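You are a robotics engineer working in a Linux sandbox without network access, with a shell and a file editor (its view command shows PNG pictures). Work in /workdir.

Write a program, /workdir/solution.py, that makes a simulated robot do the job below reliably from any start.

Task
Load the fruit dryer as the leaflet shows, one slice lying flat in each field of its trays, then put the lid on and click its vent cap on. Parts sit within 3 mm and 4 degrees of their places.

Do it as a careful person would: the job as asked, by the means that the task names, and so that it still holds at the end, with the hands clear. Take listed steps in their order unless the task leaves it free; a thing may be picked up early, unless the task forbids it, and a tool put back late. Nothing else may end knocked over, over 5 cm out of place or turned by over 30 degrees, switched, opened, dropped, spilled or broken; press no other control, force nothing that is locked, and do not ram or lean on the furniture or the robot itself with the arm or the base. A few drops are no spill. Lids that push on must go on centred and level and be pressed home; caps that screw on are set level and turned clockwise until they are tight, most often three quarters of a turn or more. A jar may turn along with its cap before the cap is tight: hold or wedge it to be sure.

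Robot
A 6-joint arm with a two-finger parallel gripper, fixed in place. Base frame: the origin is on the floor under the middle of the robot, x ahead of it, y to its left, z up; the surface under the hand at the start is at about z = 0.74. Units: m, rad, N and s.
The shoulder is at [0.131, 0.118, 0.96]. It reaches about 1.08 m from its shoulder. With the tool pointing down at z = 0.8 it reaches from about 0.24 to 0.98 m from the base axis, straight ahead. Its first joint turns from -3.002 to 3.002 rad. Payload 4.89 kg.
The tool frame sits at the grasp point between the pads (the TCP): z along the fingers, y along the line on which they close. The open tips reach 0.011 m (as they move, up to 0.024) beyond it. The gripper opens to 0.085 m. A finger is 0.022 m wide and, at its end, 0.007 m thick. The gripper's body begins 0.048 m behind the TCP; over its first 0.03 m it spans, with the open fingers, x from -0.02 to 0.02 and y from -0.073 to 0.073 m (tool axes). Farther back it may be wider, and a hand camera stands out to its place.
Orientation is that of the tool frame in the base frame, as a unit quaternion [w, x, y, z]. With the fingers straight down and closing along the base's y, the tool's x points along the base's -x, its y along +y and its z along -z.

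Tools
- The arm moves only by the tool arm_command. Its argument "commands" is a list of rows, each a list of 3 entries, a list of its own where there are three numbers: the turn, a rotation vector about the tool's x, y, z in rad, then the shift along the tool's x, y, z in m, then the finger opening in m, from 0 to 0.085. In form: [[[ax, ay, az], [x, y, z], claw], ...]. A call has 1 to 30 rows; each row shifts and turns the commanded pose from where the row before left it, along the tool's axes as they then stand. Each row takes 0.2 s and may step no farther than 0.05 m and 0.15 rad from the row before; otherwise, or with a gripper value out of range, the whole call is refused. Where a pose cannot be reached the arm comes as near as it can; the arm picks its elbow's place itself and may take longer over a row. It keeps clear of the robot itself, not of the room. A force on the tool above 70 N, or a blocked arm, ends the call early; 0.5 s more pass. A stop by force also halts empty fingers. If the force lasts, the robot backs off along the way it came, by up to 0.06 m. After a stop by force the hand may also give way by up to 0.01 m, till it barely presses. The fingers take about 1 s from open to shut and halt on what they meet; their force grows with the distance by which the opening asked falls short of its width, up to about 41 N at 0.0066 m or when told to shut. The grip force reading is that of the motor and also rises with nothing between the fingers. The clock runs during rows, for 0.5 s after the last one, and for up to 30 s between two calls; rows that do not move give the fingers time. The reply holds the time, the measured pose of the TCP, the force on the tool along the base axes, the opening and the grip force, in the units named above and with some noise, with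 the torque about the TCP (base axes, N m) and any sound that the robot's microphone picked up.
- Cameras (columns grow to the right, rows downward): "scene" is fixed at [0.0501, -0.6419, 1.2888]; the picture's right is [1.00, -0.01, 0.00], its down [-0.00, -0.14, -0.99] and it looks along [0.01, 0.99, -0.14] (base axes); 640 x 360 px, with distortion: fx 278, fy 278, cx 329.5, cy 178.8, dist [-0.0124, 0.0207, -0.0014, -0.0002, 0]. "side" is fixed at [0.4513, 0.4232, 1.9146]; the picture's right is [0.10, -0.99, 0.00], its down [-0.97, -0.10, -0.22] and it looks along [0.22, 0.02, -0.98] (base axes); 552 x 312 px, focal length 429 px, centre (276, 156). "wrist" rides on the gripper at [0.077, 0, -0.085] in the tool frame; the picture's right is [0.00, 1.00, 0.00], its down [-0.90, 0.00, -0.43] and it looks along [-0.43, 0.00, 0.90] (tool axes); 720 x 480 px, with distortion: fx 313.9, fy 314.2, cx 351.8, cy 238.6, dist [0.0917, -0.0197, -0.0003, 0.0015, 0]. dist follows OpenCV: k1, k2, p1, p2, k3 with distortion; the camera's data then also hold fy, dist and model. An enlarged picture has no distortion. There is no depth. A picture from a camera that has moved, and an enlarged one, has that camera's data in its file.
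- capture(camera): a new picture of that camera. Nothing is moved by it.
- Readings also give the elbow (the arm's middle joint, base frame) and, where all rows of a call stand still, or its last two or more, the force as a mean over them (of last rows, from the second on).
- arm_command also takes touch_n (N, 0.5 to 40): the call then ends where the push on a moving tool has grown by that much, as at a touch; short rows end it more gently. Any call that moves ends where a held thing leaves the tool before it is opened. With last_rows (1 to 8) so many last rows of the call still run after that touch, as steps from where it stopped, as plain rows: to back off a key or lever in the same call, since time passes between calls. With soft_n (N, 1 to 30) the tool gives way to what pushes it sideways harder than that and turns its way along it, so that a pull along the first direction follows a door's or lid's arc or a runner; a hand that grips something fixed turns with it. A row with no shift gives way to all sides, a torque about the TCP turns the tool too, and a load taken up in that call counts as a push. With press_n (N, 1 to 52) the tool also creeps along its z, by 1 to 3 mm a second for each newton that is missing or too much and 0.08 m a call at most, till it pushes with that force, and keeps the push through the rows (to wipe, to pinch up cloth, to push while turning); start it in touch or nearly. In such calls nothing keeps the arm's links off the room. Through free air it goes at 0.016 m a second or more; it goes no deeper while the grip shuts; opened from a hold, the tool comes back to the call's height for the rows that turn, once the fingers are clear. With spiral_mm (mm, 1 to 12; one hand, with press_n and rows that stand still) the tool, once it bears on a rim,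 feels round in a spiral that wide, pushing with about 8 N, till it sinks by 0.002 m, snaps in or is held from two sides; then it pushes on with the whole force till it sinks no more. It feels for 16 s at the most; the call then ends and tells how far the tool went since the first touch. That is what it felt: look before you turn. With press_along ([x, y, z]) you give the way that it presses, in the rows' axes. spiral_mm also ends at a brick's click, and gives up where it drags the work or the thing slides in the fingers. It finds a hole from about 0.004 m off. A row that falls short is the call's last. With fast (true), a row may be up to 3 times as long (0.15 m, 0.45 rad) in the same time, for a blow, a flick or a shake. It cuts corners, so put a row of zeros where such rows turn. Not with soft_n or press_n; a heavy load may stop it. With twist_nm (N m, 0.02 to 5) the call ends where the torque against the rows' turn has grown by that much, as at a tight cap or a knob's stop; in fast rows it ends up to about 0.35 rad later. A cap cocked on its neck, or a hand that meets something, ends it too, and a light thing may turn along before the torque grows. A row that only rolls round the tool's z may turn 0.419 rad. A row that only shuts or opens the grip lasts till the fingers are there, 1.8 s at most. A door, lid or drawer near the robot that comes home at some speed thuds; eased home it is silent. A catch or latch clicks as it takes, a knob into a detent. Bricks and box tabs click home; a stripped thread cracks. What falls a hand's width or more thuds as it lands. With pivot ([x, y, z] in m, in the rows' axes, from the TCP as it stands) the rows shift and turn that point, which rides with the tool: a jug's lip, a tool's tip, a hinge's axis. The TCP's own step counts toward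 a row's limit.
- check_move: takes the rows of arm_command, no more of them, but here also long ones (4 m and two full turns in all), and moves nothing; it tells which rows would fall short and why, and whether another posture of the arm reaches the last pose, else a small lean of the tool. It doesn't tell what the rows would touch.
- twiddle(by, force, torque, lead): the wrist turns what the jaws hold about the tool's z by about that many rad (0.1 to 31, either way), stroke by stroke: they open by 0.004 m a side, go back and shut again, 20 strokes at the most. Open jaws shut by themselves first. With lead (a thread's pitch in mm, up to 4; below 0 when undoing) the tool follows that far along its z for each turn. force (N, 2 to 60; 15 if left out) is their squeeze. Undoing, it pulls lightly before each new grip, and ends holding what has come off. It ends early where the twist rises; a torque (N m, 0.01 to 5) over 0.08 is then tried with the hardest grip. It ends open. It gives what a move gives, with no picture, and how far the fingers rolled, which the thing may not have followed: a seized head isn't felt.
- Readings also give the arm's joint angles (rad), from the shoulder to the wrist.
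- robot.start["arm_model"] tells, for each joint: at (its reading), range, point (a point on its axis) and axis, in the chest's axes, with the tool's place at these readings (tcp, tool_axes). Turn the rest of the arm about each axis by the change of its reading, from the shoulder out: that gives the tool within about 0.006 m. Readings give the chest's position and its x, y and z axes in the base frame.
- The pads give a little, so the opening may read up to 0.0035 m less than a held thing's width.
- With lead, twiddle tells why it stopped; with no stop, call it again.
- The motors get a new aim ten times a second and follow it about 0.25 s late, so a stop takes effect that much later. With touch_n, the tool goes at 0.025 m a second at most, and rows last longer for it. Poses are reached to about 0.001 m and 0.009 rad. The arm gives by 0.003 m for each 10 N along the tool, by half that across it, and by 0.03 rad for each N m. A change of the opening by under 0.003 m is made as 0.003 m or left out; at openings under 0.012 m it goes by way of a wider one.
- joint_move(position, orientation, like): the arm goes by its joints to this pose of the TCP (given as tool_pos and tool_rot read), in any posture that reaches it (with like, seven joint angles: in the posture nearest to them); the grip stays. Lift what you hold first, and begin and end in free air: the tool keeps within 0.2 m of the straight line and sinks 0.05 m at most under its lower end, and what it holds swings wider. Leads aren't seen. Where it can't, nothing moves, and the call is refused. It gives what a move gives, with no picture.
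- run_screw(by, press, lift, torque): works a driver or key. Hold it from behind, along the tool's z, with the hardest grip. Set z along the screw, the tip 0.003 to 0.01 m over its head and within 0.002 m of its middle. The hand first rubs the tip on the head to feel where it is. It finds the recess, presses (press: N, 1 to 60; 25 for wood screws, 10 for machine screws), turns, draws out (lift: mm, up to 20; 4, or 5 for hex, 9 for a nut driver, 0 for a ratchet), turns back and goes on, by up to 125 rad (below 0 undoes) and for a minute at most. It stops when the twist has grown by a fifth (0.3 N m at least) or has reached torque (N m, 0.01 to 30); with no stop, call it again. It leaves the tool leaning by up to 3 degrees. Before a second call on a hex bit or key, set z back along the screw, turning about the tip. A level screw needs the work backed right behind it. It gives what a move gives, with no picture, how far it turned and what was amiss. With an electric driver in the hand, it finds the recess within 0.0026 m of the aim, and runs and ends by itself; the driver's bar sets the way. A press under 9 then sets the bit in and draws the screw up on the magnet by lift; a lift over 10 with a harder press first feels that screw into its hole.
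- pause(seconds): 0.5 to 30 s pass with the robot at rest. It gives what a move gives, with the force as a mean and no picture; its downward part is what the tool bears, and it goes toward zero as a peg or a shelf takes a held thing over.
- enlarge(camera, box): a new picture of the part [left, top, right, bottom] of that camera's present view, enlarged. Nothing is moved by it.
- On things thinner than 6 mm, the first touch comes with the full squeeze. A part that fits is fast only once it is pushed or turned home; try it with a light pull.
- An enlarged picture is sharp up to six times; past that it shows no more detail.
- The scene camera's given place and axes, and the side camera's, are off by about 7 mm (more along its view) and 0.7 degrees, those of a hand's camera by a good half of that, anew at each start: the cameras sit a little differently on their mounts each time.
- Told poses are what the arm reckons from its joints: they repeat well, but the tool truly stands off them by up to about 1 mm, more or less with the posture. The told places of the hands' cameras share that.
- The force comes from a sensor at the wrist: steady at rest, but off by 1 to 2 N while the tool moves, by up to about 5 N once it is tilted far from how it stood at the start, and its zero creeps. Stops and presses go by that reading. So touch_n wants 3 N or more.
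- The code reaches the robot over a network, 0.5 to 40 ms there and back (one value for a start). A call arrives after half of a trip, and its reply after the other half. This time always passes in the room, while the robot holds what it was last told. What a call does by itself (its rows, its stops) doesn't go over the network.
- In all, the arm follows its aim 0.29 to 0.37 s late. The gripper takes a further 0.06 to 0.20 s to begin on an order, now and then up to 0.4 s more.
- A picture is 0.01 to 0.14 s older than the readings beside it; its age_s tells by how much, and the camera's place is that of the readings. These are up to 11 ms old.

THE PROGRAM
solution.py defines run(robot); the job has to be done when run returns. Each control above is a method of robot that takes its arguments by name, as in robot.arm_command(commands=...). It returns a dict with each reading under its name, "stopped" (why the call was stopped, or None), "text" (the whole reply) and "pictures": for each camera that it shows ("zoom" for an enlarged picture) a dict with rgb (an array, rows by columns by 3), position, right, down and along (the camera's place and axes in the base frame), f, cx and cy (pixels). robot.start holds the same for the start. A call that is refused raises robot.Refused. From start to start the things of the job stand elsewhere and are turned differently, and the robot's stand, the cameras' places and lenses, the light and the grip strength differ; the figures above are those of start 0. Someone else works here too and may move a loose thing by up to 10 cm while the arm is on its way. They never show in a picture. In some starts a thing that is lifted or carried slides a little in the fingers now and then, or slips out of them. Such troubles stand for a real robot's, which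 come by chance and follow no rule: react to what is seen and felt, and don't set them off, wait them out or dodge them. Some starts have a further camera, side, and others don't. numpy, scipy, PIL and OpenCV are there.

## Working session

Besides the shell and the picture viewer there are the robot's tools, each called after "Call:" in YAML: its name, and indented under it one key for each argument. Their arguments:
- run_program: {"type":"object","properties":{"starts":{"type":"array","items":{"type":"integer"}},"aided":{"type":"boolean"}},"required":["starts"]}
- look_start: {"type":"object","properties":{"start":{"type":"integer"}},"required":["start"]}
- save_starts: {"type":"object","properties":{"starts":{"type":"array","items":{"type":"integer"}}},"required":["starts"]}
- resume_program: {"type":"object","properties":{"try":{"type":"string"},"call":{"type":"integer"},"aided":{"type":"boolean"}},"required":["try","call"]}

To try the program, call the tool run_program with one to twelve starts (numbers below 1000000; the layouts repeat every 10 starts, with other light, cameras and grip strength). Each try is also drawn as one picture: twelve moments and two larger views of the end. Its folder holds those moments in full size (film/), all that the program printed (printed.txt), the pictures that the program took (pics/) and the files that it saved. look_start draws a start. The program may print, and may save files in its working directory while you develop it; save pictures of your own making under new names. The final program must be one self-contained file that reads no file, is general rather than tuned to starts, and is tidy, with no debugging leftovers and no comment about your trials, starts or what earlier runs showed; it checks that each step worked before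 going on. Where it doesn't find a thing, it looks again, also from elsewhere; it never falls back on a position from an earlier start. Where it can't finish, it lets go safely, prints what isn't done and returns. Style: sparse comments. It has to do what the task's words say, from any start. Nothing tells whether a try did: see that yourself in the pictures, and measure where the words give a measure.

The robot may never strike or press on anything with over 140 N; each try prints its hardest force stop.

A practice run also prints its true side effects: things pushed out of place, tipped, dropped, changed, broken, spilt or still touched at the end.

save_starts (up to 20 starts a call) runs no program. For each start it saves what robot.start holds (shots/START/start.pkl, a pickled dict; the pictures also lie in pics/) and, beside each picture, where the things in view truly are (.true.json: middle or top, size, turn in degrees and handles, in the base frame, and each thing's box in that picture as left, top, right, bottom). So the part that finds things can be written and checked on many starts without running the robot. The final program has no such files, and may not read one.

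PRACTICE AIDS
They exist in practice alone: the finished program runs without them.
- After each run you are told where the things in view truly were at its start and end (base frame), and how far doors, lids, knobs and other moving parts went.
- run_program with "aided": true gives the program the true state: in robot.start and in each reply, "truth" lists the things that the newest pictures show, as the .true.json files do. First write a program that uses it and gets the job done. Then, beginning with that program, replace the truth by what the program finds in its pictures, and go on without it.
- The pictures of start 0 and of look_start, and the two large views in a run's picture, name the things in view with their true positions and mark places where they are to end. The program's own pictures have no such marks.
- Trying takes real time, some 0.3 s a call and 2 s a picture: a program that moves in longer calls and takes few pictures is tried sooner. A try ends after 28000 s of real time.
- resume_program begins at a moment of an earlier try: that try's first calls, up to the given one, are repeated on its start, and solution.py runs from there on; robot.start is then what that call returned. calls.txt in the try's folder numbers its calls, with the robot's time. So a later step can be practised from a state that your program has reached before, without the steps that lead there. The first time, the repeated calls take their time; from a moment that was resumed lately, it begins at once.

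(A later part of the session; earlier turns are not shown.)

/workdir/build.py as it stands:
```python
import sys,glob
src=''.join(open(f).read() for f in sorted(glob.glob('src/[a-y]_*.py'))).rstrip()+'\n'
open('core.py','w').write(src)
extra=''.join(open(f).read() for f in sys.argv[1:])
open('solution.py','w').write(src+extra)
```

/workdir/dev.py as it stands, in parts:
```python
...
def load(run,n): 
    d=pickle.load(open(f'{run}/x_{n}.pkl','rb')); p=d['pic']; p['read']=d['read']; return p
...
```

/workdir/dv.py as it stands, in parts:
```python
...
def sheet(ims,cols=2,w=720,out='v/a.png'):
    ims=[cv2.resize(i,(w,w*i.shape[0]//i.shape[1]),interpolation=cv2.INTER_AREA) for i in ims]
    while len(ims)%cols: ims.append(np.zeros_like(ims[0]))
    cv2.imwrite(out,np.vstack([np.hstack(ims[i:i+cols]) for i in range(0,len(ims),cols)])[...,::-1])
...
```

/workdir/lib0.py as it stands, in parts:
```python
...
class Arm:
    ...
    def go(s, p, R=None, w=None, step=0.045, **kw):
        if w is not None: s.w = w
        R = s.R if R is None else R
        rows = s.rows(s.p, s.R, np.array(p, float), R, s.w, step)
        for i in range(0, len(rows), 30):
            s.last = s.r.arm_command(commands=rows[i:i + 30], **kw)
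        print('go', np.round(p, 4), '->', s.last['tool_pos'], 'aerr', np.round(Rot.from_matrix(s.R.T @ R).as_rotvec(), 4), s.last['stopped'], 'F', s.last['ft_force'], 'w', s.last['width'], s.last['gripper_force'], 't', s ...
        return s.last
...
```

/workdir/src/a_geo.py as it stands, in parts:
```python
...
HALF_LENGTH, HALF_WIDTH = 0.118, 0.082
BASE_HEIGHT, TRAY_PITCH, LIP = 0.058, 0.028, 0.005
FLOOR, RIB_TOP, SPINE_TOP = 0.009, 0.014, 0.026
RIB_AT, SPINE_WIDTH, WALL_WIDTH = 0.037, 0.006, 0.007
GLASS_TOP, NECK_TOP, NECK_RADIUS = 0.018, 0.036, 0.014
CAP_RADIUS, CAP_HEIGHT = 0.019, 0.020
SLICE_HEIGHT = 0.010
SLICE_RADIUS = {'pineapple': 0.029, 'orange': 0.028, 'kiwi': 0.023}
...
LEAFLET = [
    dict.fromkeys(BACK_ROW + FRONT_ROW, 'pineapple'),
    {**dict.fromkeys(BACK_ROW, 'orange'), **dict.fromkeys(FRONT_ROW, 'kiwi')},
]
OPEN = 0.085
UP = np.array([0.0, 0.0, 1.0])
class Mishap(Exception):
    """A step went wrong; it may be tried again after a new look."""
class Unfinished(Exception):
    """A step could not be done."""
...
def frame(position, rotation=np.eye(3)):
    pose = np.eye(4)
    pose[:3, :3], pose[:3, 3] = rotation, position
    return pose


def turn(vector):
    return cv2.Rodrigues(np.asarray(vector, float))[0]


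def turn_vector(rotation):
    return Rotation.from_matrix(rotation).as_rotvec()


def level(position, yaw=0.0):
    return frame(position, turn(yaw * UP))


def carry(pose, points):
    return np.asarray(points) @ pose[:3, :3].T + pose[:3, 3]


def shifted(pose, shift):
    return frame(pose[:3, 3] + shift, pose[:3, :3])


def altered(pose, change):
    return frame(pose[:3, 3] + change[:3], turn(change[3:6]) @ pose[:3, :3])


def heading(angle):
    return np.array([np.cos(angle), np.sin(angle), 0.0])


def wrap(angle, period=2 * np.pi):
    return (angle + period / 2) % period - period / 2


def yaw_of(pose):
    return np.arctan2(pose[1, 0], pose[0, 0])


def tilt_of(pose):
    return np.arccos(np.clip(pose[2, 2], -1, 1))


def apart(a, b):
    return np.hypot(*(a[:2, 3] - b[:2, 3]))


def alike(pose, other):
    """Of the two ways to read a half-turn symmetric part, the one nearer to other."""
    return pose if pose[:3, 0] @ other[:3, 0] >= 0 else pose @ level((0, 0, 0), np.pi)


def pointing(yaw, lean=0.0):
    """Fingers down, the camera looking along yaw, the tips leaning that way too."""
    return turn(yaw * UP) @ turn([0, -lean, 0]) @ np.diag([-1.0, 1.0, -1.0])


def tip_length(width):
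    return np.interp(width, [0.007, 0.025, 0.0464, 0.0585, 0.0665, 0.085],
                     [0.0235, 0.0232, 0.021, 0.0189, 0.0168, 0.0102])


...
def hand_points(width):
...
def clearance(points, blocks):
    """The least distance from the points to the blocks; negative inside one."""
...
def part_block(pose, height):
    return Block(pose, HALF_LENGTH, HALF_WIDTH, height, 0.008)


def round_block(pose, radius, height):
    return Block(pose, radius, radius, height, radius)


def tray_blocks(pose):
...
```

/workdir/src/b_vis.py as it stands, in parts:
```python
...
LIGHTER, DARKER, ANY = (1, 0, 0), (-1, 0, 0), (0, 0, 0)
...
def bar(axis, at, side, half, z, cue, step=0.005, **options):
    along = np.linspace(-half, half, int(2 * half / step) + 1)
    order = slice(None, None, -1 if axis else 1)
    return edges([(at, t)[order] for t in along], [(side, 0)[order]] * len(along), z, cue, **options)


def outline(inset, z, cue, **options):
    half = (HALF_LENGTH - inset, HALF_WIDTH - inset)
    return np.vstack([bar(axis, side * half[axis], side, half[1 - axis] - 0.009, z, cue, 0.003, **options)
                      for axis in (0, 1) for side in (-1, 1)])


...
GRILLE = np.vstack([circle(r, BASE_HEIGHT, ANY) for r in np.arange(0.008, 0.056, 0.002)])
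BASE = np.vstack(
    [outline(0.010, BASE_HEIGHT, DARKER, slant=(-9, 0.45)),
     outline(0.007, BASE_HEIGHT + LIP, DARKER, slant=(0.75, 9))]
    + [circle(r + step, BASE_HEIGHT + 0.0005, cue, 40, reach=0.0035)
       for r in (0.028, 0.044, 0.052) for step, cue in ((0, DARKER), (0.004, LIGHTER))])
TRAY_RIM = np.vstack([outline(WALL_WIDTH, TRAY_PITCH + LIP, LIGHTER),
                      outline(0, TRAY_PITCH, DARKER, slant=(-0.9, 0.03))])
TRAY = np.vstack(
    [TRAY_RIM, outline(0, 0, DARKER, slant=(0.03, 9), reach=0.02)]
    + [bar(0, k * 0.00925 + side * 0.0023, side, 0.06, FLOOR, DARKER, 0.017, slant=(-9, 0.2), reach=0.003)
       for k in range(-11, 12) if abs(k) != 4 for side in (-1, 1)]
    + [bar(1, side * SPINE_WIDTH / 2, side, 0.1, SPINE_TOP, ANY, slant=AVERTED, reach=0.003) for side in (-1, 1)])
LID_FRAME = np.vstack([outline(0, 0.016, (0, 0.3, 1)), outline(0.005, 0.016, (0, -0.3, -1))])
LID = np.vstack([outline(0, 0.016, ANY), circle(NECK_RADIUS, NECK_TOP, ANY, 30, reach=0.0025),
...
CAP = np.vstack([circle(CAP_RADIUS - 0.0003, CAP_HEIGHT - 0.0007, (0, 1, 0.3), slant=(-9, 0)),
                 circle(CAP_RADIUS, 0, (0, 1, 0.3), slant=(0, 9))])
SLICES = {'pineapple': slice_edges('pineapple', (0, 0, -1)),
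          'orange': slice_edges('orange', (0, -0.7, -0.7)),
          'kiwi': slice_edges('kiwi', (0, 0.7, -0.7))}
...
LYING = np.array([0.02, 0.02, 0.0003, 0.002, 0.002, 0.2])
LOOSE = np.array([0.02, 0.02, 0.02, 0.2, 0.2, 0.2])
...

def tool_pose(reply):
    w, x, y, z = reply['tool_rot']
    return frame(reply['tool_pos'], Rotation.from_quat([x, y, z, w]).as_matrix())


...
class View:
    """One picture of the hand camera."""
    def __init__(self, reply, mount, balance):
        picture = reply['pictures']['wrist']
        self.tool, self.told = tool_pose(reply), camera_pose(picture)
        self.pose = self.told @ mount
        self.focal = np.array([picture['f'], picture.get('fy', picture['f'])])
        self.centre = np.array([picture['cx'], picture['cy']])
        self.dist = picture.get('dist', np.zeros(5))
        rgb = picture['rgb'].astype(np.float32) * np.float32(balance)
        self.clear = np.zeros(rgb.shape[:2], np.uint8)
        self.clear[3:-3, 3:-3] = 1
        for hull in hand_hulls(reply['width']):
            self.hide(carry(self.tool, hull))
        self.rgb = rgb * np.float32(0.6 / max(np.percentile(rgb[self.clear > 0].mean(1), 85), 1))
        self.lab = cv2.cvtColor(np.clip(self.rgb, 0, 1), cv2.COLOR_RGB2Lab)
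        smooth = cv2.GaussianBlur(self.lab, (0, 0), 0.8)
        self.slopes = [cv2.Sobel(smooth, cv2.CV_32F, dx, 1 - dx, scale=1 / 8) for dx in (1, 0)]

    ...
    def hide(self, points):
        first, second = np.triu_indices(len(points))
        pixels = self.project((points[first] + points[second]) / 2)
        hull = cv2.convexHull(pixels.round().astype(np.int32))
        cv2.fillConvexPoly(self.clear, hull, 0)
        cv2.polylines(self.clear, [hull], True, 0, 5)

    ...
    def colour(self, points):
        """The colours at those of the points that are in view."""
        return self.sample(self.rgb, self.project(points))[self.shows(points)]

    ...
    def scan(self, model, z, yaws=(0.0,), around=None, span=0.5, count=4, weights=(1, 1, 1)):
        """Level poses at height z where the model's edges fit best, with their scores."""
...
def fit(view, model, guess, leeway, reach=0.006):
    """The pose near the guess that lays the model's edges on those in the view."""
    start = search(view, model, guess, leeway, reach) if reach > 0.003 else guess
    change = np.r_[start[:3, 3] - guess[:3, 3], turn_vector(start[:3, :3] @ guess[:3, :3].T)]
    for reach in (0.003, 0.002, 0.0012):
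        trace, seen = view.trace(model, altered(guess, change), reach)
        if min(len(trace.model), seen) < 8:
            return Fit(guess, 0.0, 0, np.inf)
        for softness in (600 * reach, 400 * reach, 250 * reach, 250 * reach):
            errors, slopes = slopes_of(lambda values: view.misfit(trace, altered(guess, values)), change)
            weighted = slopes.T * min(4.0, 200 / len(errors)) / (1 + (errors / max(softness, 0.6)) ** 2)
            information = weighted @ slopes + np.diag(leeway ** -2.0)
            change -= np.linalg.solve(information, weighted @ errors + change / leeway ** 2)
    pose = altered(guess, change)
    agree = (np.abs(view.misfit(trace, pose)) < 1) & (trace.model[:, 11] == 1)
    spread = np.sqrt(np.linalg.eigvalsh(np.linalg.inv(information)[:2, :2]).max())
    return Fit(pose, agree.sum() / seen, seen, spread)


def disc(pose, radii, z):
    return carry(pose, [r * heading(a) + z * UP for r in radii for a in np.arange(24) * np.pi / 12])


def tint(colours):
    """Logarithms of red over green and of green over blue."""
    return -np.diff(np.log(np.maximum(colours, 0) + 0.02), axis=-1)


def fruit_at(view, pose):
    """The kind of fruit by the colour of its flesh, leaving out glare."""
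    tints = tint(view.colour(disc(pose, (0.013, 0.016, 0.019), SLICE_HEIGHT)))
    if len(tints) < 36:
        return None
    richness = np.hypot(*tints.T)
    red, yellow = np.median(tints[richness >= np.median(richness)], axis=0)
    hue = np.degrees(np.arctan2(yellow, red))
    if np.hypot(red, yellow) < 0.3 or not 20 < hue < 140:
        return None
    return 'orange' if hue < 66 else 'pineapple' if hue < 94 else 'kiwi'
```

```bash
cd /workdir; python - <<'E'
s=open('src/a_geo.py').read()
s=s.replace("RIB_AT, SPINE_WIDTH, WALL_WIDTH = 0.037, 0.006, 0.007","RIB_AT, SLAT_PITCH, SPINE_WIDTH, WALL_WIDTH = 0.037, 0.00925, 0.005, 0.007")
s=s.replace("GLASS_TOP, NECK_TOP, NECK_RADIUS = 0.018, 0.036, 0.014","FRAME_TOP, GLASS_TOP, NECK_TOP, NECK_RADIUS = 0.016, 0.018, 0.036, 0.014")
s=s.replace('''def heading(angle):''','''def change_to(goal, pose):
    return np.r_[goal[:3, 3] - pose[:3, 3], turn_vector(goal[:3, :3] @ pose[:3, :3].T)]


def raised(pose, height):
    return shifted(pose, height * UP)


def heading(angle):''')
open('src/a_geo.py','w').write(s)
s=open('src/b_vis.py').read()
s=s.replace("change = np.r_[start[:3, 3] - guess[:3, 3], turn_vector(start[:3, :3] @ guess[:3, :3].T)]","change = change_to(start, guess)")
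s=s.replace("k * 0.00925 +","k * SLAT_PITCH +")
a=s.index("LID_FRAME = "); b=s.index("CAP = ")
s=s[:a]+'''RIB_FEET = np.vstack([bar(0, x, 1, 0.06, FLOOR, ANY)[:, :3] for x in (-RIB_AT, RIB_AT)])
LID_FRAME = np.vstack([outline(0, FRAME_TOP, (0, 0.3, 1)), outline(0.005, FRAME_TOP, (0, -0.3, -1))])
LID = np.vstack([outline(0, FRAME_TOP, ANY, slant=(-9, 0.03)), outline(0, 0, ANY, slant=(0.03, 9)),
                 outline(0.005, FRAME_TOP, ANY, slant=(-0.1, 9), reach=0.02),
                 outline(0.003, 0, ANY, slant=(-9, -0.2), reach=0.02)])
'''+s[b:]
open('src/b_vis.py','w').write(s)
E
cat > src/c_arm.py <<'E'
# ---------------------------------------------------------------- the arm

FIRST_JOINT = np.array([0.06, 0.0, 0.0])
SIDE_STEP, ARM_LENGTH, WRIST_LINK, HAND_LENGTH = 0.1333, 0.805, 0.0997, 0.2422
ROLL_LIMIT = 2.98
TOUCH = 4.0


class Arm:
    """Straight moves of the tool, with the latest readings."""

    def __init__(self, robot):
        self.robot, self.reply = robot, robot.start
        self.aim, self.opening = self.pose, min(self.width, OPEN)
        self.shoulder = robot.start['chest position'] + FIRST_JOINT

    @property
    def pose(self):
        return tool_pose(self.reply)

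    @property
    def width(self):
        return self.reply['width']

    def posture(self, pose):
        """How far the arm has to stretch for a pose, and how far its last joint rolls."""
        wrist = pose[:3, 3] - HAND_LENGTH * pose[:3, 2] - self.shoulder
        swing = np.arctan2(wrist[1], wrist[0]) - np.arcsin(SIDE_STEP / max(np.hypot(*wrist[:2]), SIDE_STEP))
        side = heading(swing + np.pi / 2)
        link = np.cross(pose[:3, 2], side)
        link /= np.linalg.norm(link)
        stretch = np.linalg.norm(wrist - SIDE_STEP * side - WRIST_LINK * link)
        return stretch, np.arctan2(link @ pose[:3, 1], -link @ pose[:3, 0])

    def reaches(self, *poses):
        return all(0.25 < stretch < ARM_LENGTH and abs(roll) < ROLL_LIMIT
                   for stretch, roll in map(self.posture, poses))

    def drawn_in(self, pose):
        for _ in range(30):
            if self.posture(pose)[0] > ARM_LENGTH:
                pose = shifted(pose, -0.005 * heading(np.arctan2(pose[1, 3], pose[0, 3])))
        return pose

    def move(self, *goals, step=0.045, **options):
        """Goes through the goals, resting at each. Tells whether nothing stopped it."""
        poses = [self.aim]
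        for goal in goals:
            start, change = poses[-1], change_to(goal, poses[-1])
            count = int(max(np.linalg.norm(change[:3]) / step, np.linalg.norm(change[3:]) / 0.14)) + 1
            poses += [altered(start, change * (i + 1) / count) for i in range(count)] + [goal]
        steps = [np.linalg.inv(before) @ after for before, after in zip(poses, poses[1:])]
        rows = [[turn_vector(s[:3, :3]).tolist(), s[:3, 3].tolist(), float(self.opening)] for s in steps]
        for first in range(0, len(rows), 30):
            self.reply = self.robot.arm_command(commands=rows[first:first + 30], **options)
            if self.reply['stopped']:
                self.aim = self.pose
                return False
        error = change_to(self.pose, goals[-1])
        if np.linalg.norm(error * (1, 1, 1, 0.15, 0.15, 0.15)) > 0.01:
            self.aim = self.pose
            return False
        self.aim = altered(goals[-1], 0.3 * error)
        return True

    def travel(self, goal, height):
        """Up to the height, across, and down to the goal."""
        start, end = (self.drawn_in(raised(pose, max(height - pose[2, 3], 0))) for pose in (self.aim, goal))
        path = [start, end, goal]
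        roll = self.posture(end)[1] - self.posture(start)[1]
        if abs(roll) > 2:
            middle = frame((start[:3, 3] + end[:3, 3]) / 2, start[:3, :3] @ turn(UP * roll / 2))
            path.insert(1, self.drawn_in(middle))
        path = [pose for before, pose in zip([self.aim] + path, path)
                if np.abs(change_to(pose, before)).max() > 1e-4]
        if path and not self.move(*path):
            raise Mishap(f'a move was cut short: {self.reply["stopped"] or "out of reach"}')

    def lower(self, goal, beyond=0.0):
        """Down to the goal, or that far beyond it, until a touch. Tells the height left over."""
        if self.move(raised(goal, 0.007), step=0.005, touch_n=TOUCH):
            self.move(raised(goal, -beyond), step=0.001 if beyond else 0.002, touch_n=TOUCH)
        return self.pose[2, 3] - goal[2, 3]

    def grip(self, opening):
        self.opening = opening
        for _ in range(2):
            self.reply = self.robot.arm_command(commands=[[[0, 0, 0], [0, 0, 0], float(opening)]])
            if not self.reply['stopped']:
                break
            self.aim = self.pose


E
cat > src/d_bench.py <<'E'
# ---------------------------------------------------------------- the things on the table

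# outline: edges to scan for; edges: to fit; floor and contact: the heights that the finger
# tips stay above and that the pads aim at; thickness: between the pads; play: the gap a side.
Kind = namedtuple('Kind', 'outline edges height radius floor contact thickness play')
KINDS = {
    'tray': Kind(TRAY_RIM, TRAY, TRAY_PITCH + LIP, None, FLOOR + 0.0015, 0.019, SPINE_WIDTH, 0.012),
    'lid': Kind(LID_FRAME, LID, GLASS_TOP, None, GLASS_TOP + 0.0005, 0.028, 2 * NECK_RADIUS, 0.009),
    'cap': Kind(CAP, CAP, CAP_HEIGHT, CAP_RADIUS, 0.0, 0.012, 2 * CAP_RADIUS, 0.009),
    **{fruit: Kind(SLICES[fruit], SLICES[fruit], SLICE_HEIGHT, radius, 0.0, 0.006, 2 * radius - 0.003, 0.0075)
       for fruit, radius in SLICE_RADIUS.items()},
}
CAMERA_AT = np.array([0.077, 0.0, -0.085])
GAZE = np.array([-0.14, 0.0, 0.99])
ANY_YAW = np.arange(0, np.pi, 0.05)


def blocks_of(kind, pose):
    if kind == 'tray':
        return tray_blocks(pose)
    if kind == 'lid':
        return [part_block(pose, GLASS_TOP), round_block(pose, NECK_RADIUS, NECK_TOP)]
    return [round_block(pose, KINDS[kind].radius, KINDS[kind].height)]


def measure(view, kind, guess, leeway, reach=0.006):
    """The pose of a thing of this kind near the guess, or None if there is none."""
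    if KINDS[kind].radius:
        leeway = leeway * (1, 1, 1, 1, 1, 0.001)
    found = fit(view, KINDS[kind].edges, guess, leeway, reach)
    if kind == 'tray' and found.support > 0.5:
        # The slats repeat, but only two of them carry a dark rib.
        poses = [found.pose @ level((k * SLAT_PITCH, 0, 0)) for k in range(-3, 4)]
        best = min(poses, key=lambda pose: np.median(np.r_[view.colour(carry(pose, RIB_FEET))[:, 0], 1]))
        if best is not poses[3]:
            found = max(fit(view, TRAY, best, leeway, 0.003), found, key=lambda f: f.support + 0.03 * (f is not found))
    if found.support < 0.6 or found.spread > 0.0015:
        return None
    if kind in SLICES and fruit_at(view, found.pose) != kind:
        return None
    if kind == 'cap' and teal(view.colour(disc(found.pose, (0.012, 0.016), CAP_HEIGHT))) < 0.4:
        return None
    return found.pose


class Bench:
    """Where the hand camera has last seen the dryer and the loose things."""

    def __init__(self, robot, arm):
        self.robot, self.arm = robot, arm
        self.mount, self.balance = np.eye(4), np.ones(3)
        self.table, self.base = 0.74, None
        self.stack = []
        self.loose = {kind: [] for kind in KINDS}

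    def seat(self, number):
        """The pose of the part that lies on that many others above the base."""
        return raised(self.base, BASE_HEIGHT + number * TRAY_PITCH)

    @property
    def top(self):
        return self.seat(len(self.stack) - 1)

    @property
    def cruise(self):
        """A height at which the tool, and what it holds, clears everything."""
        return self.table + BASE_HEIGHT + LIP + len(self.stack) * TRAY_PITCH + 0.055

    def blocks(self, but=None):
        blocks = [part_block(self.base, BASE_HEIGHT + (len(self.stack) - 1) * TRAY_PITCH)]
        blocks += blocks_of(self.stack[-1], self.top) if self.stack else [part_block(self.base, BASE_HEIGHT + LIP)]
        for kind, poses in self.loose.items():
            blocks += [block for pose in poses if pose is not but for block in blocks_of(kind, pose)]
        return blocks

    def on_stack(self, pose, margin=0.0):
        return clearance(pose[None, :3, 3] * (1, 1, 0), [part_block(self.base, 0)]) < margin

    def capture(self):
        return {**self.arm.reply, **self.robot.capture(camera='wrist')}

    def look(self):
        return View(self.capture(), self.mount, self.balance)

    def go_to_see(self, point, distance, yaw=0.0, lean=0.0):
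        for lean in np.arange(lean, 1.0, 0.05):
            rotation = pointing(yaw, lean)
            pose = frame(point - rotation @ (distance * GAZE + CAMERA_AT), rotation)
            if self.arm.reaches(pose):
                break
        self.arm.travel(self.arm.drawn_in(pose), self.cruise)

    def look_at(self, point, distance, yaw=0.0):
        self.go_to_see(point, distance, yaw)
        return self.look()

    def sweep(self):
        """Views of the table all round the robot, those near the dryer first."""
        spots = [(radius, bearing) for bearing in (0.5, 0.95, 0.1, -0.35, -0.8) for radius in (0.75, 0.98)]
        for radius, bearing in spots[:6] if self.base is not None else spots:
            yield self.look_at(radius * heading(bearing) + self.table * UP, 0.43, bearing)

    def facing(self):
        """The yaw at which the camera looks across the dryer, away from the robot."""
        bearing = np.arctan2(self.base[1, 3], self.base[0, 3])
        return bearing + wrap(yaw_of(self.base) + np.pi / 2 - bearing, np.pi)

    def base_in(self, view):
        score, place = view.scan(GRILLE, self.table, count=1)[0]
        if score > 0.6:
            return view.scan(BASE, self.table, ANY_YAW, place[:3, 3], 0.17, count=1)[0][1]
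        return None

    def find_base(self):
        self.base = None
        for view in self.sweep():
            self.base = self.base_in(view)
            if self.base is not None:
                return self.calibrate()
        raise Unfinished('the dryer is not in sight')

    def calibrate(self):
        """Fits the camera's place on the hand, and the base, to views from several sides."""
        replies, facing = [], self.facing()
        for distance, yaw, lean in ((0.26, 0, 0.35), (0.19, 1.3, 0), (0.16, 0, 0), (0.19, -1.3, 0), (0.3, 0, 0)):
            self.go_to_see(self.seat(0)[:3, 3], distance, facing + yaw, lean)
            replies.append(self.capture())
        views = [View(reply, self.mount, self.balance) for reply in replies]
        guesses = [alike(self.base if (pose := self.base_in(view)) is None else pose, self.base) for view in views]
        fits = [fit(view, BASE, guess, LOOSE, 0.0031) for view, guess in zip(views, guesses)]
        traces = [view.trace(BASE, found.pose, 0.0012)[0] for view, found in zip(views, fits)]

        def unpack(values):
            return altered(np.eye(4), values[:6]), altered(fits[2].pose, values[6:])

        def misfit(values):
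            mount, base = unpack(values)
            return np.concatenate([view.misfit(trace, base, view.told @ mount) for view, trace in zip(views, traces)]
                                  + [values[:3] / 0.005, values[3:6] / 0.02, base[:2, 2] / 0.0005])

        solution = least_squares(misfit, np.zeros(12), loss='soft_l1', f_scale=0.5, x_scale=0.001)
        mount, base = unpack(solution.x)
        worst = max(np.median(np.abs(np.r_[view.misfit(trace, base, view.told @ mount), 9]))
                    for view, trace in zip(views, traces))
        if worst > 0.8 or min(found.support for found in fits) < 0.5:
            raise Mishap('the views of the dryer disagree')
        self.mount, self.table = mount, base[2, 3]
        self.base = level(base[:3, 3], yaw_of(base))
        plate = views[-1].colour(carry(self.base, outline(0.016, BASE_HEIGHT, ANY)[:, :3]))
        grey = np.median(plate, axis=0)
        self.balance = self.balance * grey.mean() / grey
        self.find_knob([View(reply, self.mount, self.balance) for reply in replies])

    def find_knob(self, views):
        front = np.array(list(product(np.arange(-0.1, 0.1, 0.003), [-HALF_WIDTH - 0.008], np.arange(0.012, 0.05, 0.003))))
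        sides = [self.base, self.base @ level((0, 0, 0), np.pi)]
        shares = [max(teal(view.colour(carry(side, front))) for view in views
                      if carry(np.linalg.inv(side), view.pose[:3, 3])[1] < 0.2) for side in sides]
        if max(shares) < 0.01:
            raise Mishap('the knob of the dryer is not in sight')
        self.base = sides[np.argmax(shares)]

    def follow_stack(self, view, anywhere=True):
        """Measures the dryer anew by its topmost part. Tells whether the view shows it."""
        kind = self.stack[-1] if self.stack else None
        rise = self.top[2, 3] - self.table if kind else 0.0

        def check(guess):
            if kind:
                return measure(view, kind, guess, LYING)
            found = fit(view, BASE, guess, LYING, 0.0031)
            return found.pose if found.support > 0.7 else None

        pose = check(raised(self.base, rise))
        if pose is None and anywhere:
            guess = view.scan(KINDS[kind].outline, self.table + rise, ANY_YAW, self.base[:3, 3], 0.3, 1)[0][1] \
                if kind else self.base_in(view)
            pose = None if guess is None else check(alike(guess, self.base))
        if pose is not None:
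            self.base = level((*pose[:2, 3], self.table), yaw_of(pose))
        return pose is not None

    def view_stack(self):
        """A view from above that shows the dryer where it now stands."""
        for distance, yaw in ((0.235, 0), (0.36, 0), (0.235, 0), (0.3, 0.7), (0.235, 0), (0.3, -0.7), (0.235, 0)):
            before = self.base
            view = self.look_at(raised(self.seat(len(self.stack)), LIP)[:3, 3], distance, self.facing() + yaw)
            if self.follow_stack(view) and apart(before, self.base) < 0.02 and distance < 0.3:
                return view
        raise Mishap('the dryer is not where it was')

    def note(self, view, kind):
        """Brings the loose things of a kind up to date with a view, and lists those in it."""
        round_one, found = KINDS[kind].radius, []
        leeway = np.array([0.02, 0.02, 0.01, 0.01, 0.01, 0.2]) if kind in SLICES else LYING
        places = view.scan(KINDS[kind].outline, self.table + 0.01 * (kind in SLICES),
                           (0.0,) if round_one else ANY_YAW, count=10 if round_one else 4)
        for score, guess in places:
            pose = measure(view, kind, guess, leeway) if score > 0.25 else None
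            if pose is not None and not self.on_stack(pose) and all(apart(pose, other) > 0.02 for other in found):
                found.append(pose)
        self.loose[kind] = found + [old for old in self.loose[kind] if all(apart(old, new) > 0.03 for new in found)]
        return found

    def forget(self, kind, pose):
        self.loose[kind] = [other for other in self.loose[kind] if apart(other, pose) > 0.02]

    def survey(self):
        for view in self.sweep():
            for kind in KINDS:
                self.note(view, kind)

    def hint(self, kind):
        """Where a loose thing of this kind was last seen, the nearest to the robot."""
        if not self.loose[kind]:
            self.survey()
        if not self.loose[kind]:
            raise Mishap(f'no {kind} is in sight')
        return min(self.loose[kind], key=lambda pose: np.hypot(*pose[:2, 3]))

    def look_again(self, kind, pose):
        self.forget(kind, pose)
        view = self.look_at(pose[:3, 3], 0.36, np.arctan2(pose[1, 3], pose[0, 3]))
        for each in KINDS:
            self.note(view, each)

    def slices_in_tray(self, view):
        """The kind and pose of each slice in the topmost tray."""
        lying = []
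        for fruit in SLICES:
            for score, guess in view.scan(SLICES[fruit], self.top[2, 3] + FLOOR, around=self.base[:3, 3], span=0.17, count=8):
                if score > 0.25 and self.on_stack(guess):
                    pose = measure(view, fruit, guess, np.array([0.02, 0.02, 0.0005, 0.01, 0.01, 0.2]))
                    if pose is not None and all(apart(pose, other) > 0.01 for _, other in lying):
                        lying.append((fruit, pose))
        return lying


E
cat > src/e_job.py <<'E'
# ---------------------------------------------------------------- the job

HELD = np.array([0.005, 0.003, 0.004, 0.08, 0.08, 0.05])
MARGIN = 0.0015


def grasp(kind, thing, yaw, lean):
    """The tool's pose that holds a thing, its finger tips just clear of what lies under them."""
    shape, rotation = KINDS[kind], pointing(yaw, lean)
    tips = shape.floor + MARGIN + 0.011 * abs(np.sin(lean))
    back = tip_length(shape.thickness) - (shape.contact - tips) / np.cos(lean)
    upright = thing @ level((0, 0, 0), -yaw_of(thing))
    return upright @ frame(shape.contact * UP - back * rotation[:, 2], rotation)


class Job:
    def __init__(self, robot):
        self.arm = Arm(robot)
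        self.bench = Bench(robot, self.arm)
        self.held = self.hold = self.origin = None

    def persist(self, step, *arguments, tries=6):
        for attempt in range(tries):
            try:
                return step(*arguments)
            except Mishap as mishap:
                print(f'trying again: {mishap}')
                self.let_go()
        raise Unfinished('it went wrong too often')

    def let_go(self):
        """Puts back what the hand holds, and lifts the hand clear."""
        arm = self.arm
        if self.held and self.holding():
            try:
                self.carry_to(self.origin)
                self.set_down(self.origin, 0.02)
            except Mishap:
                pass
        self.held = None
        if arm.reply['gripper_force'] > 2:
            arm.grip(min(arm.width + 0.006, OPEN))
        arm.move(arm.drawn_in(raised(arm.aim, max(self.bench.cruise - arm.aim[2, 3], 0))), step=0.02)
        arm.grip(OPEN)

    def holding(self):
        return abs(self.arm.width - KINDS[self.held].thickness) < 0.004 and self.arm.reply['gripper_force'] > 2.5

    def choose_grasp(self, kind, thing, postures):
        """The first posture that is within reach and leaves the hand room, else the roomiest."""
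        shape, blocks = KINDS[kind], self.bench.blocks(but=thing)
        hand, options = hand_points(shape.thickness + 2 * shape.play), []
        for yaw, lean in postures:
            pose = grasp(kind, thing, yaw, lean)
            if self.arm.reaches(pose, raised(pose, 0.06)):
                options.append((min(clearance(carry(pose, hand), blocks), 0.005), -len(options), yaw, lean))
                if options[-1][0] == 0.005:
                    break
        return max(options)[2:] if options else None

    def take(self, kind, thing, postures):
        """Grips a thing where a last look shows it, and lifts it."""
        arm, bench, shape = self.arm, self.bench, KINDS[kind]
        posture = self.choose_grasp(kind, thing, postures)
        if posture is None:
            bench.forget(kind, thing)
            raise Mishap(f'the {kind} is out of reach')
        yaw, lean = posture
        arm.opening = shape.thickness + 2 * shape.play
        arm.travel(arm.drawn_in(raised(grasp(kind, thing, yaw, lean), 0.05 if shape.radius else 0.1)), bench.cruise)
        seen = measure(bench.look(), kind, thing, np.array([0.02, 0.02, 0.003, 0.01, 0.01, 0.1]), 0.01)
        if seen is None:
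            bench.look_again(kind, thing)
            raise Mishap(f'the {kind} is not where it was')
        if not shape.radius:
            yaw += wrap(yaw_of(seen) - yaw_of(thing))
        self.origin = level(seen[:3, 3], yaw if shape.radius else yaw_of(seen))
        pose = grasp(kind, self.origin, yaw, lean)
        arm.move(raised(pose, 0.025))
        short = arm.lower(pose)
        if short > 0.004:
            raise Mishap(f'the fingers met something above the {kind}')
        if arm.reply['stopped']:
            arm.move(raised(arm.aim, MARGIN))
        arm.grip(shape.thickness - 0.0025 if kind in SLICES else 0.0)
        self.held, self.hold = kind, np.linalg.inv(arm.pose) @ self.origin
        if not self.holding():
            self.held = None
            raise Mishap(f'the fingers missed the {kind}')
        bench.forget(kind, thing)

    def carry_to(self, target, gap=0.0):
        """Brings the held thing over the target, just high enough to pass over the dryer."""
        bench = self.bench
        pose = target @ np.linalg.inv(self.hold)
        rise = max(bench.cruise - 0.043 - target[2, 3], 0.02) + gap
        self.arm.travel(self.arm.drawn_in(raised(pose, rise)), pose[2, 3] + rise)
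        if not self.holding():
            raise Mishap(f'the {self.held} slipped out of the fingers')

    def check_hold(self):
        """Measures how the thing lies in the fingers, and returns the view with it blanked out."""
        view = self.bench.look()
        seen = measure(view, self.held, view.tool @ self.hold, HELD, 0.01)
        if seen is None:
            raise Mishap(f'the {self.held} does not lie in the fingers as it should')
        self.hold = np.linalg.inv(view.tool) @ seen
        shape = KINDS[self.held]
        if shape.radius:
            view.hide(np.vstack([disc(seen, [shape.radius], z) for z in (0, shape.height)]))
        return view

    def set_down(self, target, beyond=0.004):
        """Lowers the held thing until it bears, opens, and lifts the hand off it."""
        arm, kind = self.arm, self.held
        pose = target @ np.linalg.inv(self.hold)
        short = arm.lower(pose, beyond)
        if not self.holding():
            raise Mishap(f'the {kind} slipped out of the fingers')
        if short > 0.003 and target is not self.origin:
            raise Mishap(f'the {kind} caught on something')
        arm.grip(arm.width + (0.0045 if kind in SLICES else 0.014))
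        self.held = None
        arm.move(arm.drawn_in(raised(arm.aim, 0.035)), step=0.01)
        if target is self.origin:
            self.bench.loose[kind].append(target)

    def postures(self, kind, thing, leans=(0.0, 0.1, 0.2)):
        """Yaws and leans for a tray or the lid, the same on the table as on the dryer."""
        seat = self.bench.seat(len(self.bench.stack))
        for lean, side in product(leans, (0, 1)):
            turned = (np.pi / 2 if kind == 'lid' else np.pi) + side * np.pi
            yaw = yaw_of(alike(thing, seat)) + turned
            pose = grasp(kind, seat, yaw_of(seat) + turned, lean)
            if self.arm.reaches(pose, raised(pose, 0.03)):
                yield yaw, lean

    def draw_near(self, tray):
        """Pulls a tray by its near wall to a free place where the hand reaches its middle."""
        arm, bench = self.arm, self.bench
        seen = measure(bench.look_at(tray[:3, 3], 0.3, np.arctan2(tray[1, 3], tray[0, 3])), 'tray', tray, LYING, 0.01)
        if seen is None:
            bench.look_again('tray', tray)
            raise Mishap('the tray is not where it was')
        blocks, rim = bench.blocks(but=tray), carry(seen, outline(0, 0, ANY)[::3, :3])
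        shifts = sorted((np.array([x, y, 0]) for x, y in product(np.arange(-0.3, 0.1, 0.01), repeat=2)), key=np.linalg.norm)
        for shift in shifts:
            goal = shifted(seen, shift)
            if (any(arm.reaches(raised(grasp('tray', goal, *posture), 0.13)) for posture in self.postures('tray', goal, [0]))
                    and all(clearance(rim + share * shift, blocks) > 0.008 * share for share in np.linspace(1, 0.1, 10))):
                break
        else:
            raise Mishap('there is no room to draw the tray near')
        pinches = [grasp('tray', seen @ level((x, y, 0.002)), yaw_of(seen) + side, lean)
                   for lean in (0, 0.15, -0.15, 0.3, -0.3) for x in (0.06, -0.06, 0.085, -0.085)
                   for y in (HALF_WIDTH - WALL_WIDTH / 2, WALL_WIDTH / 2 - HALF_WIDTH) for side in (0, np.pi)]
        hand = hand_points(0.025)
        pinch = next((pose for pose in pinches if arm.reaches(raised(pose, 0.05), shifted(pose, shift))
                      and clearance(carry(pose, hand), blocks) > 0.005), None)
        if pinch is None:
            raise Mishap('the tray is out of reach')
        arm.opening = 0.025
        arm.travel(raised(pinch, 0.05), bench.cruise)
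        if arm.lower(pinch) > 0.004:
            raise Mishap('the fingers met something above the tray')
        arm.grip(0.0)
        if abs(arm.width - WALL_WIDTH) > 0.003:
            raise Mishap('the fingers missed the tray')
        arm.move(shifted(pinch, shift), step=0.015)
        arm.grip(0.025)
        bench.forget('tray', tray)
        bench.loose['tray'].append(goal)

    def stack_up(self, kind):
        """Sets a tray or the lid on the dryer."""
        bench = self.bench
        bench.view_stack()
        thing = bench.hint(kind)
        if kind == 'tray' and self.choose_grasp(kind, thing, self.postures(kind, thing)) is None:
            self.draw_near(thing)
            thing = bench.hint(kind)
        self.take(kind, thing, self.postures(kind, thing))
        seat = alike(bench.seat(len(bench.stack)), self.origin)
        self.carry_to(seat)
        self.check_hold()
        self.set_down(seat)
        bench.stack.append(kind)
        view = bench.view_stack()
        seen = measure(view, kind, bench.top, LOOSE, 0.003)
        if seen is None or abs(seen[2, 3] - bench.top[2, 3]) > 0.002 or tilt_of(seen) > 0.015:
            raise Unfinished(f'the {kind} is not seated')

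    def field_posture(self, fruit, field):
        """The diagonal of a field along which the fingers fit, and the lean that reaches it."""
        bearing = np.arctan2(field[1, 3], field[0, 3])
        yaw = bearing + wrap(yaw_of(field) + np.pi / 4 - bearing, np.pi / 2)
        for lean in np.arange(0, 0.5, 0.04):
            if self.arm.reaches(raised(grasp(fruit, field, yaw, lean), 0.045)):
                return yaw, lean
        raise Unfinished('a field of the tray is out of reach')

    def lay(self, fruit, place):
        """Lays a slice in a field of the topmost tray."""
        bench = self.bench

        def field():
            return bench.top @ level((*place, FLOOR))

        yaw, lean = self.field_posture(fruit, field())
        turns = sorted(np.arange(-7, 8) * 0.25, key=abs)
        self.take(fruit, bench.hint(fruit), [(yaw + each, lean) for each in turns])
        self.carry_to(level(field()[:3, 3], yaw))
        if not bench.follow_stack(self.check_hold(), anywhere=False):
            raise Mishap('the dryer is not where it was')
        self.set_down(level(field()[:3, 3], self.field_posture(fruit, field())[0]))

    def nudge(self, fruit, piece, field):
        """Slides a slice to the middle of its field with the finger tips on its top."""
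        arm = self.arm
        rotation = pointing(*self.field_posture(fruit, field))
        tips = piece[:3, 3] + (SLICE_HEIGHT + 0.011 * abs(rotation[2, 0])) * UP
        pose = frame(tips - tip_length(0.028) * rotation[:, 2], rotation)
        arm.opening = 0.028
        arm.travel(raised(pose, 0.03), self.bench.cruise)
        if abs(arm.lower(pose, 0.004)) < 0.003:
            pressed = raised(arm.aim, -0.0006)
            arm.move(pressed, shifted(pressed, (field - piece)[:3, 3] * (1, 1, 0)), step=0.001)
        arm.move(raised(arm.aim, 0.035), step=0.01)

    def fill(self, wanted):
        bench = self.bench
        for _ in range(5 * len(wanted)):
            lying = bench.slices_in_tray(bench.view_stack())
            for place, fruit in wanted.items():
                field = bench.top @ level((*place, FLOOR))
                pieces = [piece for kind, piece in lying if kind == fruit and apart(piece, field) < 0.02]
                if not pieces:
                    self.lay(fruit, place)
                    break
                if apart(pieces[0], field) > 0.0018:
                    self.nudge(fruit, pieces[0], field)
                    break
            else:
                return
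        raise Unfinished('the slices would not lie in their fields')

    def put_cap(self):
        arm, bench = self.arm, self.bench
        bench.view_stack()
        cap = bench.hint('cap')
        bearing = np.arctan2(cap[1, 3], cap[0, 3])
        postures = [(bearing + aside + np.pi * (lean > 0.3), -lean if lean > 0.3 else lean)
                    for lean in np.arange(0, 0.9, 0.05) for aside in (0, 0.15, -0.15, 0.3, -0.3)]
        self.take('cap', cap, postures)
        turned = np.arctan2(bench.base[1, 3], bench.base[0, 3]) - bearing

        def neck():
            return level(raised(bench.top, GLASS_TOP)[:3, 3], yaw_of(self.origin) + turned)

        self.carry_to(neck())
        bench.follow_stack(self.check_hold(), anywhere=False)
        pose = neck() @ np.linalg.inv(self.hold)
        arm.move(raised(pose, NECK_TOP - GLASS_TOP + 0.004), step=0.01)
        arm.move(raised(pose, 0.001), step=0.001, touch_n=TOUCH)
        if arm.pose[2, 3] - pose[2, 3] > 0.012:
            raise Mishap('the cap caught on the neck')
        arm.grip(0.056)
        self.held = None
        arm.move(raised(arm.aim, 0.04), step=0.01)

    def press_cap(self):
        arm, bench = self.arm, self.bench
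        arm.opening = OPEN
        bench.view_stack()
        rotation = pointing(bench.facing())
        pose = frame(bench.top[:3, 3] + (GLASS_TOP + CAP_HEIGHT + tip_length(0.012)) * UP, rotation)
        arm.opening = 0.012
        arm.travel(raised(pose, 0.03), bench.cruise)
        arm.lower(pose, 0.003)
        arm.move(raised(pose, -0.012), step=0.0005, touch_n=32)
        arm.move(raised(pose, 0.03), step=0.01)
        arm.opening = OPEN
        bench.view_stack()


def run(robot):
    job = Job(robot)
    steps = [('find the dryer', job.bench.find_base), ('look over the table', job.bench.survey)]
    for number, wanted in enumerate(LEAFLET, 1):
        steps += [(f'set tray {number}', job.stack_up, 'tray'), (f'fill tray {number}', job.fill, wanted)]
    steps += [('put the lid on', job.stack_up, 'lid'), ('put the cap on', job.put_cap),
              ('click the cap home', job.press_cap)]
    for done, (_, step, *arguments) in enumerate(steps):
        try:
            job.persist(step, *arguments)
        except Unfinished as reason:
            job.let_go()
            print(f'Not done ({reason}): ' + ', '.join(name for name, *_ in steps[done:]))
            return
    print('The dryer is loaded and closed.')
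E
cat >> src/b_vis.py <<'E'
E
python - <<'E'
s=open('/workdir/src/b_vis.py').read()
s=s.replace('''def fruit_at(view''','''def teal(colours):
    """The share of the colours that are those of the knob and the cap."""
    red, yellow = tint(colours).T
    return ((red < -0.35) & (np.abs(yellow) < 0.3)).sum() / max(len(colours), 30)


def fruit_at(view''')
open('/workdir/src/b_vis.py','w').write(s)
E
cat > dbg.py <<'E'

# ======== debugging wrapper
import pickle as _pk, time as _tm, functools as _ft, traceback as _tb
_LOG = open('log.txt', 'w')
def _ps(p):
    if isinstance(p, Fit): return f'{_ps(p.pose)} sup {p.support:.2f} n {p.seen} sp {p.spread*1e3:.2f}'
    if isinstance(p, np.ndarray) and p.shape == (4, 4): return f'[{p[0,3]:.4f} {p[1,3]:.4f} {p[2,3]:.4f} y{np.degrees(yaw_of(p)):.1f} t{np.degrees(tilt_of(p)):.1f}]'
    if isinstance(p, np.ndarray): return str(p.round(4).tolist()) if p.size < 7 else '~'
    if isinstance(p, (list, tuple)): return '(' + ' '.join(map(_ps, p[:14])) + ')'
    if isinstance(p, (float, np.floating)): return f'{p:.4f}'
    if isinstance(p, View): return f'V{getattr(p, "n", "")}'
    if isinstance(p, (Job, Bench, Arm, dict)) or callable(p) or hasattr(p, '__next__'): return ''
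    return str(p)
_D = [0]; _N = dict(pic=0, call=0)
def _log(*a): print('  ' * _D[0] + ' '.join(map(str, a)), file=_LOG, flush=True)
def _wrap(f, enter=True):
    @_ft.wraps(f)
    def g(*a, **k):
        head = f.__name__ + ' ' + ' '.join(map(_ps, a))
        if enter: _log('>', head)
        _D[0] += 1
        try: r = f(*a, **k)
        except Exception as e:
            _D[0] -= 1; _log('!', f.__name__, repr(e)); raise
        _D[0] -= 1
        if r is not None or not enter: _log('<', f.__name__ if enter else head, '=', _ps(r))
        return r
    return g
for _c, _skip in ((Job, ('holding', 'postures', 'persist', 'field_posture')), (Bench, ('seat', 'blocks', 'on_stack', 'capture', 'look', 'go_to_see', 'look_at', 'sweep', 'facing', 'forget'))):
    for _n, _f in list(vars(_c).items()):
        if callable(_f) and not _n.startswith('_') and _n not in _skip: setattr(_c, _n, _wrap(_f))
Arm.lower = _wrap(Arm.lower, False)
_fit = fit
def fit(view, model, guess, leeway, reach=0.006):
    r = _fit(view, model, guess, leeway, reach)
    if r.support > 0.35 or _D[0] < 4: _log('fit', _ps(view), len(model), _ps(guess), '->', _ps(r))
    return r
_vinit = View.__init__
def _vi(self, reply, mount, balance):
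    _vinit(self, reply, mount, balance); self.n = reply.get('n')
    _pk.dump((mount, balance), open(f'm{self.n:03d}.pkl', 'wb'))
View.__init__ = _vi
_KNOWN = ('time_s', 'tool_pos', 'tool_rot', 'ft_force', 'moment', 'width', 'gripper_force', 'joint angles', 'elbow', 'chest position', 'chest axes', 'joints allow', 'mean force')
class _Spy:
    def __init__(s, r): s.r = r; s.start = r.start; s.Refused = r.Refused; s.last = r.start; s.truth = {}
    def __getattr__(s, name):
        def call(**k):
            r = getattr(s.r, name)(**k); _N['call'] += 1
            if name == 'capture':
                _N['pic'] += 1; r['n'] = _N['pic']
                d = {**{k: v for k, v in s.last.items() if k != 'pictures'}, **r}
                p = dict(d['pictures']['wrist']); p['rgb'] = cv2.imencode('.png', p['rgb'])[1]; d['pictures'] = {'wrist': p}
                _pk.dump(d, open(f'p{r["n"]:03d}.pkl', 'wb'))
                _log(f'#{_N["call"]} PIC {r["n"]}')
            else:
                s.last = r
                extra = [l for l in r['text'].split('\n') if not l.startswith(_KNOWN)]
                _log(f'#{_N["call"]} t{r["time_s"]} n{len(k.get("commands", []))}', r['tool_pos'], 'F', r['ft_force'], 'w', r['width'], r['gripper_force'], *[e[:110] for e in extra])
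            return r
        return call
_run = run
def run(robot):
    t = _tm.time()
    try: _run(_Spy(robot))
    except Exception: _log(_tb.format_exc()); print(_tb.format_exc()[-600:])
    print('calls', _N, 'real', round(_tm.time() - t), 'cpu', round(_tm.process_time()))
E
cat > dbg_survey.py <<'E'
def _run(robot):
    job = Job(robot)
    job.persist(job.bench.find_base, tries=2)
    b = job.bench
    print('mount', _ps(b.mount[:3, 3]), _ps(turn_vector(b.mount[:3, :3])), 'base', _ps(b.base), 'bal', _ps(b.balance))
    b.survey()
    for k, v in b.loose.items(): print(k, _ps(v))
E
python build.py dbg.py dbg_survey.py; python -c "import core"
```

```text
(no output)
```

Call:
run_program:
  starts: [0]
  aided: true

```text
start 0: the program ran to its end; ended at 45 s after 28 calls; force stops 0; side effects: none; picture: runs/010_start0/film.png
truly, at the start (base frame, m): fruit dryer base middle [0.765, 0.45, 0.771], turned -95.0 degrees; drying tray middle [0.564, 0.706, 0.756], turned -89.0 degrees; pineapple ring middle [0.793, 0.259, 0.757], turned -91.0 degrees; pineapple ring middle [0.708, 0.176, 0.757], turned -24.0 degrees; pineapple ring middle [0.54, 0.094, 0.757], turned 43.0 degrees; pineapple ring middle [0.792, 0.091, 0.757], turned 110.0 degrees; pineapple ring middle [0.625, 0.261, 0.757], turned 177.0 degrees; pineapple ring middle [0.54, 0.178, 0.757], turned -116.0 degrees; drying tray middle [0.763, 0.716, 0.756], turned -89.0 degrees; orange slice middle [0.708, 0.092, 0.757], turned -91.0 degrees; orange slice middle [0.541, 0.262, 0.757], turned -24.0 degrees; orange slice middle [0.792, 0.175, 0.757], turned 43.0 degrees; kiwi slice middle [0.709, 0.26, 0.757], turned 110.0 degrees; kiwi slice middle [0.624, 0.093,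 0.757], turned 177.0 degrees; kiwi slice middle [0.624, 0.177, 0.757], turned -116.0 degrees; dryer lid middle [0.568, 0.44, 0.758], turned -90.0 degrees
truly, at the end (base frame, m): fruit dryer base middle [0.765, 0.45, 0.771], turned -95.0 degrees; drying tray middle [0.564, 0.706, 0.756], turned -89.0 degrees; pineapple ring middle [0.793, 0.259, 0.757], turned -91.0 degrees; pineapple ring middle [0.708, 0.176, 0.757], turned -24.0 degrees; pineapple ring middle [0.54, 0.094, 0.757], turned 43.0 degrees; pineapple ring middle [0.792, 0.091, 0.757], turned 110.0 degrees; pineapple ring middle [0.625, 0.261, 0.757], turned 177.0 degrees; pineapple ring middle [0.54, 0.178, 0.757], turned -116.0 degrees; drying tray middle [0.763, 0.716, 0.756], turned -89.0 degrees; orange slice middle [0.708, 0.092, 0.757], turned -91.0 degrees; orange slice middle [0.541, 0.262, 0.757], turned -24.0 degrees; orange slice middle [0.792, 0.175, 0.757], turned 43.0 degrees; kiwi slice middle [0.709, 0.26, 0.757], turned 110.0 degrees; kiwi slice middle [0.624, 0.093, 0.757], turned 177.0 degrees; kiwi slice middle [0.624, 0.177, 0.757], turned -116.0 degrees; dryer lid middle [0.568, 0.44, 0.758], turned -90.0 degrees
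trying again: the views of the dryer disagree
trying again: the views of the dryer disagree
Traceback (most recent call last):
  File "solution.py", line 1160, in run
    try: _run(_Spy(robot))
         ~~~~^^^^^^^^^^^^^
  File "solution.py", line 1165, in _run
    job.persist(job.bench.find_base, tries=2)
    ~~~~~~~~~~~^^^^^^^^^^^^^^^^^^^^^^^^^^^^^^
  File "solution.py", line 825, in persist
    raise Unfinished('it went wrong too often')
<run_path>.Unfinished: it went wrong too often

calls {'pic': 12, 'call': 28} real 51 cpu 9
```

```bash
cd /workdir; cut -c1-200 runs/010_start0/log.txt | head -40
cat >> dv.py <<'E'
def rdir(run): return glob.glob(f'runs/{int(run):03d}_*')[0]
def reply(run,n):
    d=pickle.load(open(f'{rdir(run)}/p{n:03d}.pkl','rb')); p=d['pictures']['wrist']; p['rgb']=cv2.imdecode(p['rgb'],1); return d
def pview(run,n,mb=None):
    d=reply(run,n); m,b=mb or pickle.load(open(f'{rdir(run)}/m{n:03d}.pkl','rb'))
    v=View(d,m,b); v.truth=d.get('truth'); v.n=n; return v
def raw(run,n):
    im=reply(run,n)['pictures']['wrist']['rgb'].copy(); cv2.putText(im,f'{run}:{n}',(5,470),0,0.8,(255,255,0),2); return im
E
cat > pics.py <<'E'
from dv import *
run=sys.argv[1]; ns=list(map(int,sys.argv[2:]))
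sheet([raw(run,n) for n in ns],3 if len(ns)>4 else 2, 520 if len(ns)>4 else 720)
E
python pics.py 10 1 2 3 4 5 6
```

```text
> find_base 
  #1 t3.5 n13 [0.6723, 0.3678, 1.0805] F [-0.1, -0.8, -0.7] w 0.0851 0.0
  #2 PIC 1
  > base_in  V1
  < base_in = [0.7662 0.4457 0.7400 y85.9 t0.0]
  > calibrate 
    #3 t6.2 n6 [0.7447, 0.4466, 0.9736] F [-0.4, 0.3, 0.5] w 0.0851 0.1
    #4 PIC 2
    #5 t9.3 n11 [0.7829, 0.4923, 0.9007] F [-0.1, -0.1, 0.2] w 0.0851 0.0
    #6 PIC 3
    #7 t12.3 n11 [0.8218, 0.4414, 0.8709] F [-0.1, -0.4, 0.3] w 0.0851 0.1
    #8 PIC 4
    #9 t15.3 n11 [0.7763, 0.396, 0.901] F [0.4, -0.2, -0.2] w 0.0851 0.1
    #10 PIC 5
    #11 t18.3 n11 [0.79, 0.444, 1.011] F [-0.1, -0.2, -0.5] w 0.0851 0.0
    #12 PIC 6
    > base_in  V2
    < base_in = [0.7667 0.4489 0.7400 y85.9 t0.0]
    > base_in  V3
    < base_in = [0.7332 0.4839 0.7400 y174.8 t0.0]
    > base_in  V4
    < base_in = [0.7631 0.4408 0.7400 y83.1 t0.0]
    > base_in  V5
    < base_in = [0.7261 0.4210 0.7400 y177.6 t0.0]
    > base_in  V6
    < base_in = [0.7679 0.4489 0.7400 y85.9 t0.0]
    fit V2 688 [0.7667 0.4489 0.7400 y85.9 t0.0] -> [0.7692 0.4493 0.7355 y84.2 t0.4] sup 1.00 n 220 sp 0.28
    fit V3 688 [0.7332 0.4839 0.7400 y174.8 t0.0] -> [0.7327 0.4825 0.7450 y173.8 t1.4] sup 0.50 n 201 sp 0.15
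    fit V4 688 [0.7631 0.4408 0.7400 y83.1 t0.0] -> [0.7697 0.4396 0.7353 y83.0 t5.0] sup 0.52 n 141 sp 0.25
    fit V5 688 [0.7261 0.4210 0.7400 y-2.4 t0.0] -> [0.7260 0.4235 0.7440 y-5.7 t1.1] sup 0.53 n 184 sp 0.17
    fit V6 688 [0.7679 0.4489 0.7400 y85.9 t0.0] -> [0.7681 0.4496 0.7352 y84.2 t0.3] sup 1.00 n 220 sp 0.39
  ! calibrate Mishap('the views of the dryer disagree')
! find_base Mishap('the views of the dryer disagree')
> let_go 
  #13 t22.9 n2 [0.7901, 0.444, 1.0111] F [0.1, -0.3, -0.3] w 0.0851 0.2
  #14 t23.9 n1 [0.7901, 0.444, 1.0111] F [0.0, 0.0, -0.1] w 0.0851 0.1
> find_base 
  #15 t25.8 n6 [0.6726, 0.3676, 1.0805] F [0.1, -0.4, -0.4] w 0.0851 0.0
  #16 PIC 7
  > base_in  V7
```

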